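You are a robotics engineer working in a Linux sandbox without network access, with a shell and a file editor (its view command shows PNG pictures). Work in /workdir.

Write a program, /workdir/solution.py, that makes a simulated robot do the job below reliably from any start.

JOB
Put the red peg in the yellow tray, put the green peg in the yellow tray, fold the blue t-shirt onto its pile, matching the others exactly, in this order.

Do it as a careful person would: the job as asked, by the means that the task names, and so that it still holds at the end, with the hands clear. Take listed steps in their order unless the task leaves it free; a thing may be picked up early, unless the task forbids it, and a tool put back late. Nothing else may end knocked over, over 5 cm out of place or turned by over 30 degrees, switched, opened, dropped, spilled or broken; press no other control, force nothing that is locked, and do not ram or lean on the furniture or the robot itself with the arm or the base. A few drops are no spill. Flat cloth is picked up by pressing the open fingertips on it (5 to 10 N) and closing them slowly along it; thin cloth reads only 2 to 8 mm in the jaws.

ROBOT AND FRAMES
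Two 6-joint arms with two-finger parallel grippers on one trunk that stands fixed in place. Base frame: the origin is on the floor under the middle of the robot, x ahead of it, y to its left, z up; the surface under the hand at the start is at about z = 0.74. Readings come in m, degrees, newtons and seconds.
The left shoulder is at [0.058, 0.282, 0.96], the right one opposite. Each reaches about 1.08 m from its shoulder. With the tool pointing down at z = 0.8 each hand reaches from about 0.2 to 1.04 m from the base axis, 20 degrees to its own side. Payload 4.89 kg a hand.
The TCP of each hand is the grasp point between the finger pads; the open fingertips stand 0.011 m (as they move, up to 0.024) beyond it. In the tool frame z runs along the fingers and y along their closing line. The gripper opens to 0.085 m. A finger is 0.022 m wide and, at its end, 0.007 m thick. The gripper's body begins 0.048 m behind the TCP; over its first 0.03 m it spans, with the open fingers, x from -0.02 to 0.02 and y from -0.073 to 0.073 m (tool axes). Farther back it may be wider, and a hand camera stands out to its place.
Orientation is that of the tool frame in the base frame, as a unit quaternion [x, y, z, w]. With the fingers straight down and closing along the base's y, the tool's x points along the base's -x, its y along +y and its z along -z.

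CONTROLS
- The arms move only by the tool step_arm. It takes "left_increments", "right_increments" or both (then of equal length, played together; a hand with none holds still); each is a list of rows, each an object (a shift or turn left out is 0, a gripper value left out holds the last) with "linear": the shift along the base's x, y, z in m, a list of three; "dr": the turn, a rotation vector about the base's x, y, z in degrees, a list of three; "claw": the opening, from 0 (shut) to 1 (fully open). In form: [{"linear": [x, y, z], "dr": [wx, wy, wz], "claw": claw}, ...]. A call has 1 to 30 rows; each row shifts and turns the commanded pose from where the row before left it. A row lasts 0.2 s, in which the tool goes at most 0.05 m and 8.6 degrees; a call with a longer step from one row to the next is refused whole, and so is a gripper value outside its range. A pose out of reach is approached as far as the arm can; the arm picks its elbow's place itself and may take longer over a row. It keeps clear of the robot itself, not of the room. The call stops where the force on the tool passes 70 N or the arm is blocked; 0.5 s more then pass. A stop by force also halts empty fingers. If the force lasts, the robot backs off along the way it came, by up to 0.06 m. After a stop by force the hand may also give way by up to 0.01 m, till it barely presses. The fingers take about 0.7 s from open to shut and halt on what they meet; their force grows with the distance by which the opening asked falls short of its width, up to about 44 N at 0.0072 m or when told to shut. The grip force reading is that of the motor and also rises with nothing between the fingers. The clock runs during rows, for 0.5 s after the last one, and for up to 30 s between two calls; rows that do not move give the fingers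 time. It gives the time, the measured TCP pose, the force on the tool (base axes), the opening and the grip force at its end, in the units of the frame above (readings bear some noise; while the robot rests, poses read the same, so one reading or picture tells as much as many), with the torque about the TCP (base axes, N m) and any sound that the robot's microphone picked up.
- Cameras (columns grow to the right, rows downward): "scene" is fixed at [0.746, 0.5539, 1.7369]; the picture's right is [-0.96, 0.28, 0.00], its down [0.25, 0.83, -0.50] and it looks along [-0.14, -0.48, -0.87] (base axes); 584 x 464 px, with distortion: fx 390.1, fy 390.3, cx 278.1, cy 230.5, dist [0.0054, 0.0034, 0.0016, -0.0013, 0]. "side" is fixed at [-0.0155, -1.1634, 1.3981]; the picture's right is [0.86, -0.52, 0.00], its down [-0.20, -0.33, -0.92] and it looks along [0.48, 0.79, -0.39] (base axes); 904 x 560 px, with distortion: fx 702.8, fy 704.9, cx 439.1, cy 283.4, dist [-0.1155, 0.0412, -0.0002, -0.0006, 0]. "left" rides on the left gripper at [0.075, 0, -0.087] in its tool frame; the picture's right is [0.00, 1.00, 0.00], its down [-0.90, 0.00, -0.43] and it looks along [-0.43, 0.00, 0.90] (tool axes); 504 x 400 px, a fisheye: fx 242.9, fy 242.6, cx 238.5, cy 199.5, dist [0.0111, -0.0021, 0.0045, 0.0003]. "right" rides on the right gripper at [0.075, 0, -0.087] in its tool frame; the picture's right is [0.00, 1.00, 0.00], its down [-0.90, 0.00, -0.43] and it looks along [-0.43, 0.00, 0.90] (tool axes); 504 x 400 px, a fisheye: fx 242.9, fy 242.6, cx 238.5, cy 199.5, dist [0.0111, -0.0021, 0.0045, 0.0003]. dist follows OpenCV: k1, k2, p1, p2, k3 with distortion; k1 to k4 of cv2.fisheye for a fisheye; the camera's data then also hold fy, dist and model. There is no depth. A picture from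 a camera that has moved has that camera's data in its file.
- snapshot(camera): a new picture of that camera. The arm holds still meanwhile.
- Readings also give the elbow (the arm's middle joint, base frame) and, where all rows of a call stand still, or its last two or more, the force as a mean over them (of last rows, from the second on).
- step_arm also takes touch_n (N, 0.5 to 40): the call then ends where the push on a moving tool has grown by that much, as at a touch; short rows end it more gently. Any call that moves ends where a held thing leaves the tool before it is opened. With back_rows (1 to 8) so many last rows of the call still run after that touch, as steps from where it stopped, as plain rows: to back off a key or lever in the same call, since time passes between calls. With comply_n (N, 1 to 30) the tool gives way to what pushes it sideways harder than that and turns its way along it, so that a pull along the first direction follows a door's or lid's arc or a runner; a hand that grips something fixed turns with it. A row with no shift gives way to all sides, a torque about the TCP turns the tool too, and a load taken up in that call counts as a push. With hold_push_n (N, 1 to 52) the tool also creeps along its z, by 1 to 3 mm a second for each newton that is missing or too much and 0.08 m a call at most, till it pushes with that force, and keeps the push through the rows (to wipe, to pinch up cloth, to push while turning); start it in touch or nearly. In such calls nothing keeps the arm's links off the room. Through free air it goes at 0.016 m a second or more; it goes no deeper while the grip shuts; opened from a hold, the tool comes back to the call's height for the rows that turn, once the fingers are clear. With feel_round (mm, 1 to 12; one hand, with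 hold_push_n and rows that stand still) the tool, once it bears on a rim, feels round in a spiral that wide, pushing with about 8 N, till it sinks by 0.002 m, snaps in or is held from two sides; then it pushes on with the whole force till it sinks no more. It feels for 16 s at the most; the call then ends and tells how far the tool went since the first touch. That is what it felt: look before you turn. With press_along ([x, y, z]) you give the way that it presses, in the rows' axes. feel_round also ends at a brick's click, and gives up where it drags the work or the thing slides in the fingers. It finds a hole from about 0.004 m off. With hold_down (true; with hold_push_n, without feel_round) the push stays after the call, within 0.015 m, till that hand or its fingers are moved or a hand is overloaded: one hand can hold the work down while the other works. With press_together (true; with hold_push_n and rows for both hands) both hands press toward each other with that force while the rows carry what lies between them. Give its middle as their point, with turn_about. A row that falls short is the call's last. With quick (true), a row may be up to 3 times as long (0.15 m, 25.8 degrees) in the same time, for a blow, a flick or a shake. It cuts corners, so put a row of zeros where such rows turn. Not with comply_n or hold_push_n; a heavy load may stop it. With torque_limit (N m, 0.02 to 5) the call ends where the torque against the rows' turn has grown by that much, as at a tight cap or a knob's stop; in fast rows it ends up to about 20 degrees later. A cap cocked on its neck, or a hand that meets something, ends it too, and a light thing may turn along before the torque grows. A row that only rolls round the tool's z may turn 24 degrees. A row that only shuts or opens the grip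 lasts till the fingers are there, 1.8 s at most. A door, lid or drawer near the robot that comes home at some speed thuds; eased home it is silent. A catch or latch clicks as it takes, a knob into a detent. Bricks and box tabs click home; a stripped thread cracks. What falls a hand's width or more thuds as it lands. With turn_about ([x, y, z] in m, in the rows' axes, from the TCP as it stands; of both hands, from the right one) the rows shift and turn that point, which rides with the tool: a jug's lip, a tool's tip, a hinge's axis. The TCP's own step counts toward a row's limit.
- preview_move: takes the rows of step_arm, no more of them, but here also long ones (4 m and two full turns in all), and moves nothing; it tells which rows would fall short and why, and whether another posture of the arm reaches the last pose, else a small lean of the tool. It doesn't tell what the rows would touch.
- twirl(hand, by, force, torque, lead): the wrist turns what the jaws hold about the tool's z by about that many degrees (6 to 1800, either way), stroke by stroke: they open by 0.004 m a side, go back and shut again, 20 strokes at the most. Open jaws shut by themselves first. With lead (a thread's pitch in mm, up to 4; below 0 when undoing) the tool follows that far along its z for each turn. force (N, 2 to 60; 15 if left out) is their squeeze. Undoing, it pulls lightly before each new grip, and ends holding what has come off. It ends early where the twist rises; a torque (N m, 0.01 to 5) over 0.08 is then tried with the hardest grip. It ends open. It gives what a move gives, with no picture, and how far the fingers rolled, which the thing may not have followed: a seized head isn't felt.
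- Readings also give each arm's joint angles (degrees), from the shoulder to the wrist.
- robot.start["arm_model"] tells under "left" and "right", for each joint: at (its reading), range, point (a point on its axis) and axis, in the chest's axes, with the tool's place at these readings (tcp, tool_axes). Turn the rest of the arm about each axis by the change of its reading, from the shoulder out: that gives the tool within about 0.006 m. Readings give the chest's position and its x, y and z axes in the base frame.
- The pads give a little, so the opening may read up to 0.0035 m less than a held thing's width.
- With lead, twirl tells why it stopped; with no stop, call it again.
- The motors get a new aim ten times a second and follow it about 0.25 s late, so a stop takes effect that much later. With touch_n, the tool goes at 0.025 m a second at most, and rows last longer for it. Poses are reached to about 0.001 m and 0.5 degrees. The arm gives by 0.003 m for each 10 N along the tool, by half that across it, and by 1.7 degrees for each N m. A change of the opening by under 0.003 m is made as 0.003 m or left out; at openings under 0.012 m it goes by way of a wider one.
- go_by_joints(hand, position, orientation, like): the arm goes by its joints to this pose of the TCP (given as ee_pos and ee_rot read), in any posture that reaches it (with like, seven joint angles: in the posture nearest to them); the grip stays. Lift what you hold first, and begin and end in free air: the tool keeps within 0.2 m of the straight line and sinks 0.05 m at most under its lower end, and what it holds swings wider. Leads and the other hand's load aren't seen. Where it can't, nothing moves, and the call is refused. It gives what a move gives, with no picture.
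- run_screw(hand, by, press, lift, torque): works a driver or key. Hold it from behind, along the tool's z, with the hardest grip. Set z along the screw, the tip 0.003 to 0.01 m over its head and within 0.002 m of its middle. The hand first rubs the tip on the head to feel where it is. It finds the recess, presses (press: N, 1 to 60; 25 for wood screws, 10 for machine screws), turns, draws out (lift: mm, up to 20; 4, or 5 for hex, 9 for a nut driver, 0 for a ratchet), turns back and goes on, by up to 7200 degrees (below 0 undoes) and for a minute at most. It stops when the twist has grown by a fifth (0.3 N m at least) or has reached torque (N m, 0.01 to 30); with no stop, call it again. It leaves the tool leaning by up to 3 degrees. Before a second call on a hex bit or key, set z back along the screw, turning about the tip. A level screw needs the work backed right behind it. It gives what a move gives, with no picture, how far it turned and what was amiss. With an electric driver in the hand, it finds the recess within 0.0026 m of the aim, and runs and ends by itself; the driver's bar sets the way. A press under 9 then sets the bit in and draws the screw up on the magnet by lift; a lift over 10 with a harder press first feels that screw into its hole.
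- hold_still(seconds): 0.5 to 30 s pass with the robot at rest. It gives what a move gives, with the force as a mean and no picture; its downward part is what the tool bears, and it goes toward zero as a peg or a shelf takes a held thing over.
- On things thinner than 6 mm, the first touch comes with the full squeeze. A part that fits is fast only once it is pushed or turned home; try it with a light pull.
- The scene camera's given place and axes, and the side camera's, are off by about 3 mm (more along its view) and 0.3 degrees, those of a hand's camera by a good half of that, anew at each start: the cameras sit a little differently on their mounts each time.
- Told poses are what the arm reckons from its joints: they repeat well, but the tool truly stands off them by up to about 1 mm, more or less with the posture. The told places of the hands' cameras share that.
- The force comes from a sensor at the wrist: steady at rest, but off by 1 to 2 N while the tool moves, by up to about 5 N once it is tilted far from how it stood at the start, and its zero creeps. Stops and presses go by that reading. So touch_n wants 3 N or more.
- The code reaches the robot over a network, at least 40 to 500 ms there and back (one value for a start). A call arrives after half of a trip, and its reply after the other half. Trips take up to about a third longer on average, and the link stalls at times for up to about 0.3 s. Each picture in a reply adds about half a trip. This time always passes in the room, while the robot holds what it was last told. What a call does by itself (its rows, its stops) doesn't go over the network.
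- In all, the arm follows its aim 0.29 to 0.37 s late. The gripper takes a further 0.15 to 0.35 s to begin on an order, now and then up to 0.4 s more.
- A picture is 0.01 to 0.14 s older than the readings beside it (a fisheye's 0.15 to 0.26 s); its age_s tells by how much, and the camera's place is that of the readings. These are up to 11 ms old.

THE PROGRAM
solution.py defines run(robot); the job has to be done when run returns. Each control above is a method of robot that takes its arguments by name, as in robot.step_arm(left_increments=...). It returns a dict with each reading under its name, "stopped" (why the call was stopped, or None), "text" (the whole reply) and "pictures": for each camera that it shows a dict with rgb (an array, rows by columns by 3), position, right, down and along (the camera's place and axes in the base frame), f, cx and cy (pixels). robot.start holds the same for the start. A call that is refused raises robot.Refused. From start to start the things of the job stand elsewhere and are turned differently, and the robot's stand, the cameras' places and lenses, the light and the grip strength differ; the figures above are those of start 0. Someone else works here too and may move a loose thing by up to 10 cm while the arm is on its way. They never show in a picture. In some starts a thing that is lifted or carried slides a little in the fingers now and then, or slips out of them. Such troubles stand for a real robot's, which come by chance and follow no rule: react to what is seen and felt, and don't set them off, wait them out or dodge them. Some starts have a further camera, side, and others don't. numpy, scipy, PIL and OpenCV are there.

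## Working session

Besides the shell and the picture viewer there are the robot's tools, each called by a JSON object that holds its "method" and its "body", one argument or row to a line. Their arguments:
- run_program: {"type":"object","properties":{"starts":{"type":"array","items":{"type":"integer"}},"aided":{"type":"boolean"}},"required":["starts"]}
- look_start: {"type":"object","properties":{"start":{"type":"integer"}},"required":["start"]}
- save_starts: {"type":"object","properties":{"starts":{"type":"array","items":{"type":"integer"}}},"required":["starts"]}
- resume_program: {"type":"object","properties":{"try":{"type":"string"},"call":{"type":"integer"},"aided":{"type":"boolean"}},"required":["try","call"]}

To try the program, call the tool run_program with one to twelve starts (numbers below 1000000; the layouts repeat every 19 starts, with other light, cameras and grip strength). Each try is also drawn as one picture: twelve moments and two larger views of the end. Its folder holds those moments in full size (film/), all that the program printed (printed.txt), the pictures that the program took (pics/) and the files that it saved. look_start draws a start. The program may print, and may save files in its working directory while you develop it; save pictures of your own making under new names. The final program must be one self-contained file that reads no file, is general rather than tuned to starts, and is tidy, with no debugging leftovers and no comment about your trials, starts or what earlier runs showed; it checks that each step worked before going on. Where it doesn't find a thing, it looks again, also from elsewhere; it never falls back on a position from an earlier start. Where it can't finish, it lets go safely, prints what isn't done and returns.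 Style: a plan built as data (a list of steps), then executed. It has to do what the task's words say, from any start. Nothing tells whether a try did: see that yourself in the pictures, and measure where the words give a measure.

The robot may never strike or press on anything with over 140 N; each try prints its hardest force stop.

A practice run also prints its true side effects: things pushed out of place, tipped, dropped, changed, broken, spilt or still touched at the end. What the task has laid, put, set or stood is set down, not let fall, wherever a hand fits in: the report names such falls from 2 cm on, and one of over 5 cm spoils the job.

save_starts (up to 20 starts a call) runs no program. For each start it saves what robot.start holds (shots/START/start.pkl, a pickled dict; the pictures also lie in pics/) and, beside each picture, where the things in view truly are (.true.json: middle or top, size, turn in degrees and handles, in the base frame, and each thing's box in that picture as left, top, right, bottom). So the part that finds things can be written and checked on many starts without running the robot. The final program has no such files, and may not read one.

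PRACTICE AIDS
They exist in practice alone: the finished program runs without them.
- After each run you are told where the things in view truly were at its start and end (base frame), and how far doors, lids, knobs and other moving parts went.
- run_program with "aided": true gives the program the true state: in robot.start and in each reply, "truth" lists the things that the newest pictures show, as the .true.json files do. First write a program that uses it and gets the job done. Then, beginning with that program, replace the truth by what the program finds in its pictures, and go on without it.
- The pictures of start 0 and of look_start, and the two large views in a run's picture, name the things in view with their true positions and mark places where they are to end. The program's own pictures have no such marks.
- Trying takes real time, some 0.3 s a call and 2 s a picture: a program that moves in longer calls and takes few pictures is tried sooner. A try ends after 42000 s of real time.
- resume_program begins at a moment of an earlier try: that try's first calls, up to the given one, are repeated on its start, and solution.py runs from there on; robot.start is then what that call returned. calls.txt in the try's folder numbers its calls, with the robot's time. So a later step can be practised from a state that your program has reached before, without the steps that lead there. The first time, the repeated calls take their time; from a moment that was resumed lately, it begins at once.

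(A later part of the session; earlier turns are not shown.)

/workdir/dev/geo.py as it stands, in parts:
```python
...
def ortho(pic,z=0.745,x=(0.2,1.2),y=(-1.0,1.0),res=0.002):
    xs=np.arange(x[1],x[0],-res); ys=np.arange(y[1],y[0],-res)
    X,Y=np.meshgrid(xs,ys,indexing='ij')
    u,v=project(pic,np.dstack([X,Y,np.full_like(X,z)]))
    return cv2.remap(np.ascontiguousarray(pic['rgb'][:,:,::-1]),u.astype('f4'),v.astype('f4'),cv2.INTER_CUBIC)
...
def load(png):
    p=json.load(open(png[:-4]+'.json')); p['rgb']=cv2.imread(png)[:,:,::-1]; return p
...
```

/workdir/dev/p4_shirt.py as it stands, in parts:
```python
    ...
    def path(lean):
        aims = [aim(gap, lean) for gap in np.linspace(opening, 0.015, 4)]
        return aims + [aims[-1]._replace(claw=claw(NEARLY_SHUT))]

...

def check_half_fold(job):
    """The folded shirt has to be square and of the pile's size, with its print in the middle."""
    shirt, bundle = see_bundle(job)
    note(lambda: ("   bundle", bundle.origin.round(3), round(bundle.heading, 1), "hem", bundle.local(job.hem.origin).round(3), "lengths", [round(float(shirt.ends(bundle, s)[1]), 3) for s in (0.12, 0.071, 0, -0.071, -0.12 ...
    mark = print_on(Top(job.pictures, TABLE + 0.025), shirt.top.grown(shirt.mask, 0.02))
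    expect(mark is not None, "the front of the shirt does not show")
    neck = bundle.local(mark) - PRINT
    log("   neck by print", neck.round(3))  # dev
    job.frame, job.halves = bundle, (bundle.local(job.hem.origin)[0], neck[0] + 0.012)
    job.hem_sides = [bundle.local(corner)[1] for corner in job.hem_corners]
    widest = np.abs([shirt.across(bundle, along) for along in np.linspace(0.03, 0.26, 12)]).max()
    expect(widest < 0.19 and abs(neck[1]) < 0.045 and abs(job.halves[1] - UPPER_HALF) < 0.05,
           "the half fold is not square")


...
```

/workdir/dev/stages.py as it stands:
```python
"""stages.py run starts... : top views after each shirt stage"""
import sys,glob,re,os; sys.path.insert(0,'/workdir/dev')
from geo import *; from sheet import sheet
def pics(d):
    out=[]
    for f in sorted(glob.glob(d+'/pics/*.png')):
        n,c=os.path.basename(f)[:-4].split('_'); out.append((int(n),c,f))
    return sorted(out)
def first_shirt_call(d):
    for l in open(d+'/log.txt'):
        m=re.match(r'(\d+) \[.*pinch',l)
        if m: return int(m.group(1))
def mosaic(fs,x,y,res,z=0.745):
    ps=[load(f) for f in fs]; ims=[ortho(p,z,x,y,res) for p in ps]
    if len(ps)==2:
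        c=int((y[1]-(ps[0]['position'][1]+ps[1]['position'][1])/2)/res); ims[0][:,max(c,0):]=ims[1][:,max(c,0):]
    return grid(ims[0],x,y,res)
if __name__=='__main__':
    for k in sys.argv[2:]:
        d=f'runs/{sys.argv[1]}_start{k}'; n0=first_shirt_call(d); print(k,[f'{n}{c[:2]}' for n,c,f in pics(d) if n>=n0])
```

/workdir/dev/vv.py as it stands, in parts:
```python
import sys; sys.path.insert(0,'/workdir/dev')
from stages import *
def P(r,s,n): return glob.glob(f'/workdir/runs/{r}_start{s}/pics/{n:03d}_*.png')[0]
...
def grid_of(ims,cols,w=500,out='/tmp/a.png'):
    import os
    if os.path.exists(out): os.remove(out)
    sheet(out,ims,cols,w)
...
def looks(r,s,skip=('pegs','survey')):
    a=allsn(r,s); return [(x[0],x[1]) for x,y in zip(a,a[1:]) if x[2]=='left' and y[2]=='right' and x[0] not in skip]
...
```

View /tmp/a.png

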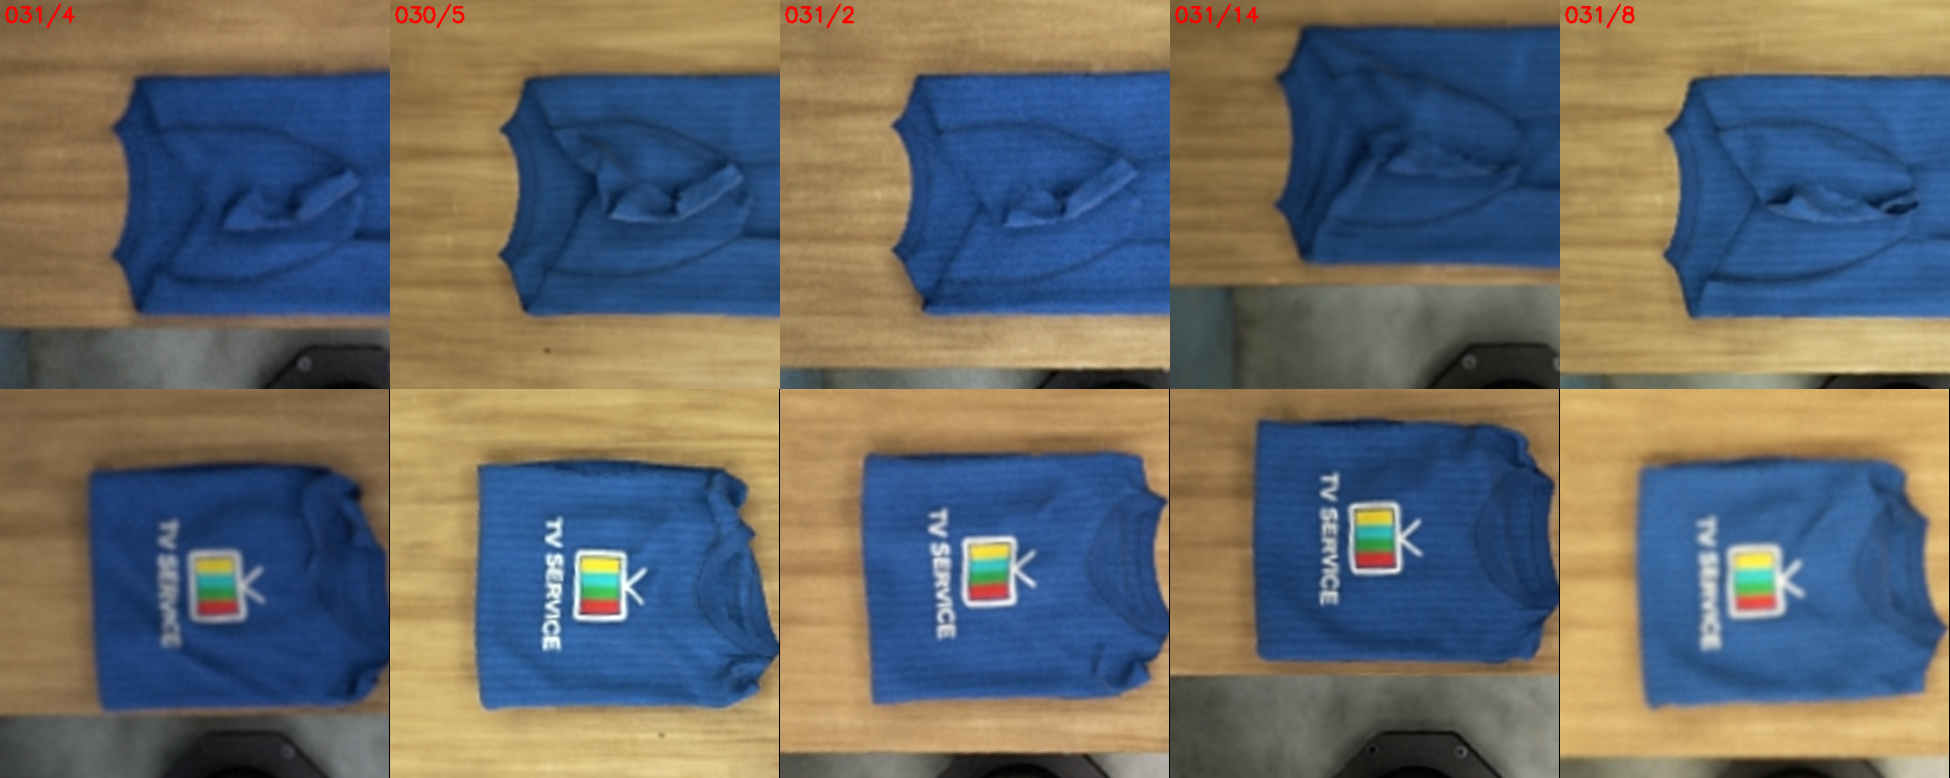

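```bash
cd /workdir; for d in 031_start4 030_start5 027_start24 031_start2 031_start14 031_start8 031_start6 030_start13 030_start18 027_start29; do echo == $d; awk '/STAGE fold_in_half/{f=1} f{print} /STAGE check_half/{exit}' runs/$d/log.txt | grep -v '     T ' | grep 'starts\|grip left\|take_cloth' | sed 's/\[[a-z_<]*\] t=[0-9.]* //; s/wall=[0-9]* stop=None//' | cut -c1-150; done
```

```text
== 031_start4
   grip left [0.681 0.374 0.761] [ -30.    4. -120.]
      starts [[-0.047, -0.113], [-0.043, 0.117]] hem -0.652 crease -0.352
107 rows=19  | l [0.68, 0.374, 0.802] F [0.3, -0.1, -0.3] w 0.0504 ff 0.1 | r [0.426, 0.373, 0.802] F [0.4, -0.8, 0.1] w 0.0496 ff 0.0
108 rows=3  | l [0.681, 0.374, 0.764] F [0.3, -0.1, 5.4] w 0.0508 ff 1.5 | r [0.426, 0.373, 0.763] F [-0.1, -1.4, 4.4] w 0.05 ff 1.0
109 rows=11  | l [0.674, 0.361, 0.767] F [0.8, 0.4, 4.4] w 0.0024 ff 27.1 | r [0.434, 0.36, 0.766] F [0.6, -0.5, 4.6] w 0.0084 ff 5.9
110 rows=6  | l [0.674, 0.361, 0.767] F [0.8, 0.6, 4.4] w 0.0024 ff 27.6 | r [0.434, 0.36, 0.766] F [1.1, -1.0, 5.1] w 0.0052 ff 26.9
== 030_start5
   grip left [0.681 0.376 0.761] [ -30.    4. -120.]
      starts [[-0.045, -0.114], [-0.042, 0.116]] hem -0.655 crease -0.352
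105 rows=19  | l [0.68, 0.375, 0.802] F [-0.2, -0.9, 0.6] w 0.0504 ff 0.0 | r [0.427, 0.379, 0.801] F [-0.1, -0.4, 0.7] w 0.0504 ff 0.1
106 rows=3  | l [0.681, 0.375, 0.764] F [-0.9, 0.4, 5.7] w 0.0509 ff 0.6 | r [0.428, 0.379, 0.763] F [-0.4, -0.6, 3.4] w 0.0504 ff 0.8
107 rows=11  | l [0.674, 0.362, 0.767] F [-1.1, 1.1, 6.8] w 0.008 ff 3.6 | r [0.436, 0.366, 0.766] F [0.5, -1.3, 4.7] w 0.0083 ff 2.2
108 rows=6  | l [0.674, 0.362, 0.767] F [-0.4, -1.6, 6.7] w 0.0035 ff 7.1 | r [0.436, 0.366, 0.767] F [0.8, -1.7, 6.7] w 0.004 ff 21.6
109 rows=6  | l [0.674, 0.361, 0.767] F [-1.2, 0.4, 7.3] w 0.0029 ff 19.4 | r [0.436, 0.366, 0.767] F [0.9, -1.7, 6.5] w 0.004 ff 21.1
== 027_start24
   grip left [0.684 0.376 0.761] [ -29.    4. -119.]
      starts [[-0.047, -0.118], [-0.044, 0.112]] hem -0.655 crease -0.352
104 rows=19  | l [0.682, 0.376, 0.802] F [0.5, -0.2, -0.1] w 0.05 ff 0.1 | r [0.429, 0.377, 0.802] F [0.1, 1.4, 0.6] w 0.05 ff 0.1
105 rows=3  | l [0.683, 0.376, 0.764] F [-0.6, -0.1, 6.1] w 0.0504 ff 1.4 | r [0.43, 0.377, 0.764] F [-0.3, 0.1, 4.8] w 0.05 ff 0.5
106 rows=11  | l [0.676, 0.363, 0.769] F [-0.5, -1.0, 8.8] w 0.0028 ff 31.5 | r [0.438, 0.364, 0.767] F [0.4, 0.5, 5.1] w 0.004 ff 26.7
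== 031_start2
   grip left [0.683 0.378 0.761] [ -29.    4. -119.]
      starts [[-0.042, -0.118], [-0.052, 0.115]] hem -0.657 crease -0.352
93 rows=18  | l [0.681, 0.38, 0.802] F [-0.9, 0.3, 0.2] w 0.0504 ff 0.1 | r [0.426, 0.362, 0.802] F [0.2, 0.1, 0.1] w 0.0504 ff 0.1
94 rows=3  | l [0.682, 0.38, 0.763] F [-0.4, 0.9, 4.0] w 0.0504 ff 0.8 | r [0.426, 0.362, 0.764] F [0.0, 0.4, 4.6] w 0.0508 ff 1.1
95 rows=11  | l [0.674, 0.368, 0.767] F [-0.4, 1.2, 5.9] w 0.0036 ff 19.4 | r [0.435, 0.35, 0.768] F [2.3, -0.7, 5.2] w 0.0052 ff 19.8
== 031_start14
   grip left [0.739 0.379 0.761] [ -31.    4. -121.]
      starts [[-0.047, -0.113], [-0.047, 0.115]] hem -0.661 crease -0.352
130 rows=18  | l [0.739, 0.379, 0.801] F [-0.1, 0.2, 0.1] w 0.05 ff 0.1 | r [0.486, 0.378, 0.801] F [0.3, 0.3, 0.4] w 0.0505 ff 0.1
131 rows=3  | l [0.739, 0.378, 0.763] F [-0.6, 0.7, 5.6] w 0.0505 ff 0.9 | r [0.486, 0.378, 0.764] F [-0.1, -1.0, 5.4] w 0.0505 ff 0.4
132 rows=11  | l [0.732, 0.366, 0.767] F [-1.5, -0.7, 6.9] w 0.0055 ff 14.3 | r [0.493, 0.366, 0.767] F [1.1, -0.6, 6.3] w 0.0067 ff 3.9
133 rows=6  | l [0.732, 0.366, 0.767] F [-0.8, -1.4, 6.9] w 0.006 ff 9.4 | r [0.493, 0.366, 0.767] F [0.6, -0.9, 6.6] w 0.0045 ff 20.3
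134 rows=6  | l [0.732, 0.366, 0.767] F [-0.7, -1.6, 6.5] w 0.0047 ff 21.0 | r [0.493, 0.366, 0.767] F [0.7, -0.9, 6.3] w 0.0045 ff 20.4
== 031_start8
   grip left [0.68  0.382 0.761] [ -29.    4. -119.]
      starts [[-0.049, -0.117], [-0.043, 0.113]] hem -0.653 crease -0.352
103 rows=19  | l [0.682, 0.383, 0.801] F [-0.3, 0.0, 0.3] w 0.05 ff 0.1 | r [0.426, 0.382, 0.803] F [-0.3, -0.3, 0.0] w 0.0503 ff 0.1
104 rows=3  | l [0.682, 0.383, 0.763] F [-1.0, 0.9, 5.3] w 0.0503 ff 0.5 | r [0.426, 0.382, 0.764] F [-0.8, -0.4, 2.6] w 0.0503 ff 0.6
105 rows=11  | l [0.675, 0.37, 0.767] F [-1.5, -0.3, 7.1] w 0.0041 ff 40.9 | r [0.435, 0.369, 0.767] F [1.1, -1.0, 5.0] w 0.0037 ff 33.5
== 031_start6
   grip left [0.684 0.391 0.761] [ -30.    4. -120.]
      starts [[-0.048, -0.118], [-0.043, 0.112]] hem -0.655 crease -0.352
114 rows=19  | l [0.685, 0.392, 0.802] F [0.5, -0.2, 0.1] w 0.0505 ff 0.0 | r [0.428, 0.397, 0.804] F [-1.9, -0.4, 1.3] w 0.0505 ff 0.0
115 rows=3  | l [0.685, 0.393, 0.764] F [-0.3, 0.3, 4.9] w 0.0508 ff 1.2 | r [0.428, 0.396, 0.764] F [-0.4, -0.5, 2.7] w 0.0505 ff 0.8
116 rows=11  | l [0.678, 0.38, 0.768] F [-1.5, -0.4, 7.5] w 0.004 ff 25.5 | r [0.435, 0.384, 0.768] F [-0.9, 0.0, 5.3] w 0.0053 ff 23.6
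== 030_start13
   grip left [0.688 0.366 0.761] [ -30.    4. -120.]
      starts [[-0.046, -0.121], [-0.044, 0.116]] hem -0.659 crease -0.352
105 rows=18  | l [0.688, 0.367, 0.801] F [0.1, -0.2, 0.4] w 0.0505 ff 0.0 | r [0.428, 0.368, 0.801] F [0.1, 0.2, 0.3] w 0.0505 ff 0.1
106 rows=3  | l [0.688, 0.367, 0.763] F [1.1, 0.1, 4.2] w 0.0505 ff 0.0 | r [0.428, 0.368, 0.763] F [-0.2, 0.0, 5.0] w 0.0508 ff 0.6
107 rows=11  | l [0.68, 0.354, 0.767] F [-1.9, -2.3, 8.4] w 0.006 ff 20.9 | r [0.435, 0.356, 0.767] F [1.9, -1.3, 6.6] w 0.0055 ff 20.3
== 030_start18
   grip left [0.683 0.381 0.761] [ -30.    4. -120.]
      starts [[-0.044, -0.117], [-0.044, 0.118]] hem -0.657 crease -0.352
103 rows=19  | l [0.684, 0.383, 0.801] F [0.2, 0.3, 0.2] w 0.0503 ff 0.0 | r [0.423, 0.381, 0.8] F [0.8, 0.4, -0.4] w 0.05 ff 0.0
104 rows=3  | l [0.685, 0.382, 0.763] F [0.0, 0.6, 4.6] w 0.0503 ff 0.8 | r [0.422, 0.382, 0.763] F [-0.4, -1.2, 4.9] w 0.0503 ff 0.1
105 rows=11  | l [0.677, 0.37, 0.767] F [-2.0, -0.6, 7.4] w 0.0048 ff 26.0 | r [0.431, 0.368, 0.766] F [0.8, -1.0, 6.8] w 0.0052 ff 18.1
== 027_start29
   grip left [0.686 0.429 0.761] [ -29.    4. -119.]
      starts [[-0.049, -0.118], [-0.041, 0.114]] hem -0.657 crease -0.352
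93 rows=19  | l [0.689, 0.431, 0.801] F [0.0, -0.5, -0.8] w 0.0506 ff 0.0 | r [0.426, 0.43, 0.802] F [0.3, -1.7, 1.4] w 0.0506 ff 0.0
94 rows=3  | l [0.69, 0.431, 0.763] F [-1.2, 0.3, 5.4] w 0.0509 ff 1.4 | r [0.426, 0.431, 0.765] F [-0.3, -2.9, 5.9] w 0.0509 ff 0.6
95 rows=11  | l [0.682, 0.418, 0.767] F [-0.1, -0.2, 5.8] w 0.009 ff 4.9 | r [0.433, 0.418, 0.768] F [0.7, -2.2, 6.4] w 0.0058 ff 17.5
96 rows=6  | l [0.682, 0.418, 0.767] F [-0.3, -1.0, 7.2] w 0.0038 ff 16.1 | r [0.433, 0.418, 0.768] F [0.6, -2.1, 6.3] w 0.0058 ff 18.3
```

```bash
cd /workdir/dev; cat > /tmp/v1.py <<'E'
import sys; sys.path.insert(0,"/workdir/dev")
from vv import *
rows=[[],[],[],[]]
for r,s in (('027',24),('027',26),('027',28),('027',29),('027',30),('027',35),('030',13),('030',18),('030',0),('030',12)):
    L=dict(looks(r,s))
    rows[0].append(cv2.putText(ortho(load(P(r,s,L['check_half_fold']+1)),0.765,(0.33,0.78),(-0.36,0.09),0.001),f'{r}/{s}',(5,25),0,.8,(0,0,255),2))
grid_of(rows[0],5,390)
E
python3 /tmp/v1.py | cut -c1-260
```

```text
(no output)
```

View /tmp/a.png

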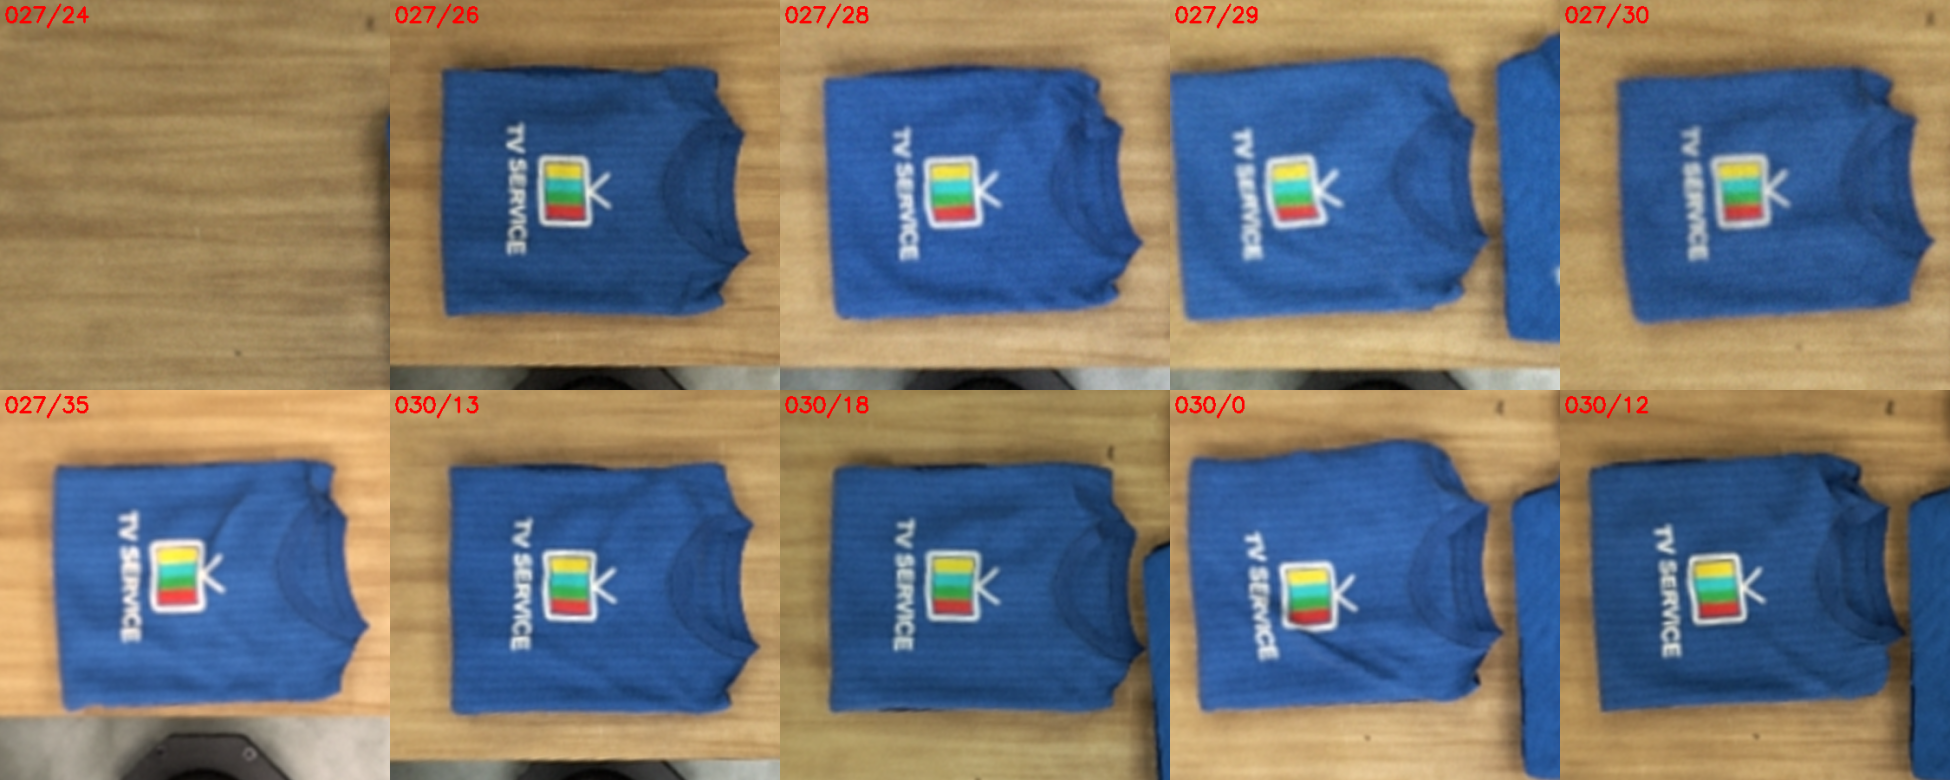

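```bash
cd /workdir; cp dev/p4_shirt.py dev/p4_shirt_031.txt; cat dev/e17.py; cat dev/build.sh dev/final.sh; cat dev/dry.py; sed -n 1,90p dev/p3_pegs.py; sed -n 70,80p runs/031_start16/calls.txt | cut -c1-150
```

```text
STATES = {
    22: ([0.56, 0.4], 90.0, 0.005, [[-0.045, -0.116], [-0.045, 0.121]], [0.686, 0.366, 0.766]),  # call 119
    27: ([0.56, 0.402], 90.2, -0.004, [[-0.047, -0.119], [-0.042, 0.116]], [0.681, 0.365, 0.767]),  # call 115
    33: ([0.601, 0.392], 90.9, 0.006, [[-0.056, -0.116], [-0.041, 0.119]], [0.73, 0.347, 0.767]),  # call 135
    39: ([0.548, 0.465], 91.7, -0.004, [[-0.046, -0.119], [-0.042, 0.116]], [0.67, 0.432, 0.767]),  # call 123
    40: ([0.573, 0.398], 89.4, -0.01, [[-0.045, -0.119], [-0.045, 0.121]], [0.688, 0.363, 0.767]),  # call 103
    53: ([0.557, 0.395], 90.3, 0.003, [[-0.046, -0.119], [-0.043, 0.121]], [0.685, 0.36, 0.766]),  # call 107
}
def run(robot):
    job = Job(robot); V.clear(); V.update(V0)
    neck, heading, off, starts, _ = min(STATES.values(), key=lambda v: length(job.arms.pos["left"] - v[4]))
    strip = Frame(np.array(neck) - off * way(heading + 90), heading); starts = np.array(starts)
    crease = NECK_TIP[0] - UPPER_HALF - HALF_FOLD / 2; signs = dict(zip(HANDS, (-1, 1))); slant = 30
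    middle, spread = np.mean(starts, axis=0), starts[1] - starts[0]
    flap = middle[0] - crease; end = flap + 0.005

    def station(past, height, turn, ahead=0.0, wider=0.0):
        aims = {}
        for hand, sign in signs.items():
            tip = strip.point(crease - past + sign * spread[0] / 2 * way(turn)[0], middle[1] + sign * (spread[1] + wider) / 2)
            yaw = strip.heading - 90 + sign * heading_of(way(slant) * (1, way(turn)[0]))
            lean = np.degrees(np.arcsin(way(slant)[1] * way(turn)[1]))
            roll = Rotation.from_euler("x", -ahead * (hand == "right"), degrees=True)
            rot = tool(yaw, lean, yaw + 90 - sign * 90) * roll
            aims[hand] = hold(hand, at(tip, TABLE + 0.02 + height), *angles_of(rot))
        return aims

    def tips(label):
        for th in DEV["truth"]:
            if th.get("name") == "blue t-shirt":
                def loc(p): return [round(float(v), 3) for v in (*(strip.local(p[:2]) - (crease, 0)), p[2] - TABLE)]
                print(label, "B", loc(th["own_corners"][2]), "A", loc(th["own_corners"][3]), "neck", loc(th["neck"]), "hem", [loc(c)[:2] for c in th["own_corners"][:2]])

    log_truth(robot.start); tips("start")
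    parts, step, V["row_turn"] = FLIP(flap, end)
    for part in parts:
        carry(job, *[station(*v) for v in part], step=step); tips(f"t={job.arms.reading['t'] - robot.start['t']:.1f}")
        if len(parts) > 1: peek(job, "side")
    V["row_turn"] = ROW_TURN
    release(job, *HANDS)
    if "DRY" in globals(): return
    job.arms.move({"left": [Aim(at((0.55, 0.3), 1.15), tool(), 1.0)], "right": [hover("right", strip.point(-0.53) + [0.05, 0], 1.14, 0, 1.0)]})
    job.arms.picture("right"); tips("end")
cd /workdir/dev; cat p0_dev.py p1_base.py p2_see.py p2b_shape.py p3_pegs.py p4_shirt.py p5_plan.py "$@" > ../solution.py
cd /workdir/dev; cat p1_base.py p2_see.py p2b_shape.py p3_pegs.py p4_shirt.py p5_plan.py | grep -v '# dev$' | python3 -c "
import re,sys
s=sys.stdin.read()
s=re.sub(r'\n{4,}','\n\n\n',s).rstrip()+'\n'
open('/workdir/solution.py','w').write(s)"
"""dry run: a fake robot that only integrates the rows and checks reach"""
import sys, pickle, json, numpy as np, importlib.util, os
from scipy.spatial.transform import Rotation as Rot
src=open('/workdir/solution.py').read(); os.chdir('/workdir/tmp'); G={'DRY':True}; exec(src,G); K={'np':np}; exec(open('/workdir/dev/kin.py').read(),K); G.update(joints=K['joints'],clearance=K['clearance']); sys.path.insert(0,'/workdir/dev'); from geo import load; import glob
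NOISE=float(os.environ.get('NOISE',0))
class Fake:
    class Refused(Exception): pass
    def __init__(s,k):
        s.start=pickle.load(open(f'/workdir/shots/{k}/start.pkl','rb')); tr={}
        for c in ('scene','side','left','right'):
            for t in json.load(open(f'/workdir/shots/{k}/pics/000_{c}.true.json'))['things']: tr[(t['name'],t.get('centre',[0])[-1])]=t
        s.start['truth']=list(tr.values()); s.s=dict(s.start); s.n=0; s.k=k; s.YL=[t for t in s.start['truth'] if t['name']=='peg tray'][0]['top'][1]+1.19
    def step_arm(s,**kw):
        r=dict(s.s); k=3 if kw.get('quick') else 1; H=('left','right')
        p={h:np.array(r[h+'_ee_pos']) for h in H}; q={h:Rot.from_quat(r[h+'_ee_rot']) for h in H}
        n=max(len(kw.get(h+'_increments',[])) for h in H); J={h:[] for h in H}; U={h:0 for h in H}; C=[]
        for i in range(n):
            for h in H:
                row=kw[h+'_increments'][i] if h+'_increments' in kw else {}
                l=np.array(row.get('linear',[0,0,0])); d=np.array(row.get('dr',[0,0,0]))
                assert np.linalg.norm(l)<=0.05*k+1e-9 and np.linalg.norm(d)<=8.6*k+1e-9,(l,d)
                p[h]=p[h]+l; q[h]=Rot.from_rotvec(np.radians(d))*q[h]; j,u=G['joints'](h,p[h],q[h]); U[h]=max(U[h],u); J[h].append(j)
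            C.append(G['clearance']((p['left'],q['left']),(p['right'],q['right'])))
        msg=''
        for h in H:
            r[h+'_ee_pos']=p[h].tolist(); r[h+'_ee_rot']=q[h].as_quat().tolist()
            j=np.array(J[h]); j[:,5]=np.unwrap(j[:,5],period=360); lo=np.array([-170,-95,2,-66,15,-172]); hi=np.array([170,112,162,273,165,172])
            if U[h]>0.996 or (j<lo).any() or (j>hi).any(): msg+=f' {h} use {U[h]:.2f} {j.min(0).round()} {j.max(0).round()}'
        c=min(C,key=lambda c:c[0]); y=max(c[2] for c in C)
        if c[0]<float(os.environ.get('CL',.04)): msg+=f' clear {c[0]:.3f} {int(c[1][0]),int(c[1][1])}'
        if y>s.YL-0.02: msg+=f' wall {y-s.YL:.3f}'
        r['text']=''; r['stopped']=None; r.update(left_grip_width=.004,right_grip_width=.004,left_finger_force=30,right_finger_force=30); r['t']+=0.2*n+0.7; s.n+=1
        if msg: print('  call',s.n,G['DEV'].get('stage'),sys._getframe(2).f_code.co_name,sys._getframe(3).f_lineno,msg)
        s.s=r; return r
    def snapshot(s,camera):
        s.s['t']+=0.15; s.n+=1; f=sorted(glob.glob(f'/workdir/runs/003_start{s.k}/pics/00[23]_{camera}.png'))
        return dict(s.s,pictures={camera:load(f[0])}) if f else dict(s.s,pictures=s.start['pictures'])
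    def hold_still(s,seconds): s.s['t']+=seconds; s.n+=1; return s.s
import cv2
def thing(job,name): return [t for t in job.arms.robot.start['truth'] if t['name']==name]
ST={}
def DRY_SURVEY(job):
    G['overview'](job,(0,0)); T=thing(job,'peg tray')[0]['top']; job.table=G['Table'](T[0]-.48,T[0]+.27,T[1]+1.19,T[1]-.41)
    job.pile=G['Box']((T[0]-.272,([t['centre'][1] for t in thing(job,'folded blue t-shirt')]+[{15:-.505,18:-.47}.get(job.arms.robot.k)])[0]-.005),float(os.environ.get('PH',2)),(.35,.275)); job.pile_home=job.pile.origin; ST.clear(); ST['s']='heap'
def follow(name,after):
    f=G[name]
    def g(job): f(job); ST['s']=after(ST['s'])
    g.__name__=name; G[name]=g
    for i,st in enumerate(G['PLAN']):
        if st.action is f: G['PLAN'][i]=st._replace(action=g)
follow('open_heap',lambda s:'flat'); follow('turn_over',lambda s:'down' if s=='flat' else 'flat')
follow('fold_first_side',lambda s:'one'); follow('fold_second_side',lambda s:'strip'); follow('fold_in_half',lambda s:'bundle')
def DRY_PRINT(): return None if ST['s']=='down' else ST.get('mark',np.zeros(2))
def DRY_TOP(job,poly=None):
    top=G['Top']([],.74); st=ST['s']; X0=job.table.near; Fr=G['Frame']; U=G['UPPER_OUTLINE']
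    def shirt(fr,left,right,hem=.654):
        half=np.vstack([U,[(-.24,.225),(-.654,.235)]]); P=np.vstack([half*[1,-1],half[::-1]]); 
        Q=[]
        for a,b in zip(P,np.roll(P,-1,0)): Q+=list(np.linspace(a,b,20))
        Q=np.array(Q); Q[:,1]=Q[:,1].clip(-right,left); Q[:,0]=Q[:,0].clip(-hem,1); return fr.origin+Q@fr.axes
    Y=G['neck_y'](job)-.015; x3=max(X0+.025,.41)+.145; H=90+NOISE
    if poly is None:
        if st=='heap':
            sh=thing(job,'blue t-shirt')[0]; N=np.array(sh['neck'][:2]); poly=shirt(Fr(N,G['heading_of'](np.array(sh['own_corners'][3][:2])-N)-109.7),1,.19,.33)
        elif st in ('flat','down'): poly=shirt(Fr((max(X0,.37)+.2,Y),H),.215,1)
        elif st=='one': poly=shirt(Fr((x3,Y),H),.14,1)
        elif st=='strip': poly=shirt(Fr((x3,Y),H),.135,.135)
        else:
            f=job.hem; poly=[f.point(-.06,-.14),f.point(-.06,.14),f.point(.29,.14),f.point(.29,-.14)]; ST['mark']=f.point(.29-.346+.216)
    m=np.zeros(top.seen.shape,np.uint8); cv2.fillPoly(m,[np.round((np.array(poly)-top.low)/top.cell).astype('i4')[:,::-1]],1); top.cloth=m>0; return top
G['DRY_PRINT']=DRY_PRINT; G['see_pile']=lambda job:job.pile
if os.environ.get('INJ'): G['V0']['inject']=None; G['VARIANTS'].update({k:dict(inject=os.environ['INJ'].split(';')) for k in range(19)})
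G.update(DRY_SURVEY=DRY_SURVEY,DRY_TOP=DRY_TOP)
for k in sys.argv[1:]:
    f=Fake(int(k)); print('start',k); G['run'](f); print('  t',round(f.s['t'],1))
# ---------------------------------------------------------------- the workplace

class Job:
    """The arms and what is known of the workplace."""

    def __init__(self, robot):
        self.arms = Arms(robot)
        self.pictures = []  # the latest overview
        self.table = self.tray = self.pile = self.pile_home = None
        self.shirt = self.frame = self.grips = None  # what the latest check found
        self.hem = self.hem_corners = self.hem_sides = self.halves = None  # of the shirt once it is folded in half


def hover(hand, point, z, yaw, opening=None):
    pos = at(point, z)
    return Aim(pos, leaned(hand, pos, yaw), opening)


def overview(job, shift):
    """Raise both open hands over the table and take a picture with each."""
    job.arms.move({hand: [hover(hand, np.add(spot, shift), 1.33, 0.0, 1.0)]
                   for hand, spot in zip(HANDS, ((0.57, 0.25), (0.57, -0.33)))})
    job.pictures = [job.arms.picture(hand) for hand in HANDS]
    if "DRY" in globals() and job.table: return DRY_TOP(job)  # dev
    return Top(job.pictures, TABLE + 0.005)


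def search(job, what, finder, first=(0.0, 0.0)):
    """What the finder makes of an overview, taken from further places if it finds nothing."""
    for shift in (first, (0.08, -0.12), (-0.08, 0.08)):
        found = finder(overview(job, shift))
        if found is not None:
            return found
    raise Unfinished("cannot see " + what)


def survey(job):
    def workplace(top):
        found = (find_table(top), find_tray(Top(job.pictures, TABLE + TRAY_RIM / 2)),
                 find_pile(Top(job.pictures, PILE_TOP - 0.012)))
        return found if all(found) else None

    job.table, job.tray, job.pile = search(job, "the table with the tray and the pile", workplace)
    job.pile_home = job.pile.origin
    log("survey", np.round(job.table, 3), job.tray, job.pile)  # dev


# ---------------------------------------------------------------- the pegs

PEG_MIDDLE = 0.009
TRAY_FLOOR, TRAY_RIM = 0.004, 0.03
PILE_TOP = TABLE + 0.039
PEG_OPENING = 0.046
OVER_TABLE, OVER_RIM, OVER_CLOTH = 0.028, 0.043, 0.075  # heights at which a peg is carried


def peg_grip(point, floor, yaw, lean):
    """The tool pose that holds a peg lying on the floor at point, along the heading yaw."""
    rot = tool(yaw, lean, yaw)
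    tilt = np.radians(abs(lean))
    z = floor + 0.003 + TIPS * np.cos(tilt) + 0.011 * np.sin(tilt)
    return at(point - 0.015 * rot.apply([0, 0, 1])[:2], z), rot


def peg_lean(hand, point, yaw, leans=(0, 10, -10, 20, -20)):
    """The least lean along the peg with which the hand can take it and lift it, or None."""
    for lean in leans:
        pos, rot = peg_grip(point, TABLE, yaw, lean)
        if reaches(hand, pos + [0, 0, 0.03], rot):
            return lean
    return None


def aim_at_peg(job, hand, colour, peg):
    """Bring the open hand over the peg until a close look finds it where it was expected."""
    for _ in range(4):
        job.arms.go(hand, hover(hand, peg.origin, TABLE + 0.17, peg.heading, 1.0))
        top = Top.around([job.arms.picture(hand)], TABLE + PEG_MIDDLE, peg.origin, 0.17)
        seen = find_peg(top, colour, job.table)
        log("   peg", colour, peg, "->", seen)  # dev
        if seen is None:
            break
        if length(seen.origin - peg.origin) < 0.02 and abs(wrap(seen.heading - peg.heading, 180)) < 20:
            return Box(seen.origin, peg.heading + wrap(seen.heading - peg.heading, 180), seen.size), top
        peg = seen
    return None, None


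def free_grip(top, peg, colour):
    """How far from the peg's middle to grip it so that the fingers meet nothing else."""
70 128.6 s step_arm
71 134.1 s step_arm
72 136.9 s step_arm
73 139.9 s step_arm
74 140.0 s snapshot
75 140.2 s snapshot
76 143.6 s step_arm
77 144.9 s step_arm
78 147.9 s step_arm
79 149.8 s step_arm
80 153.6 s step_arm
```

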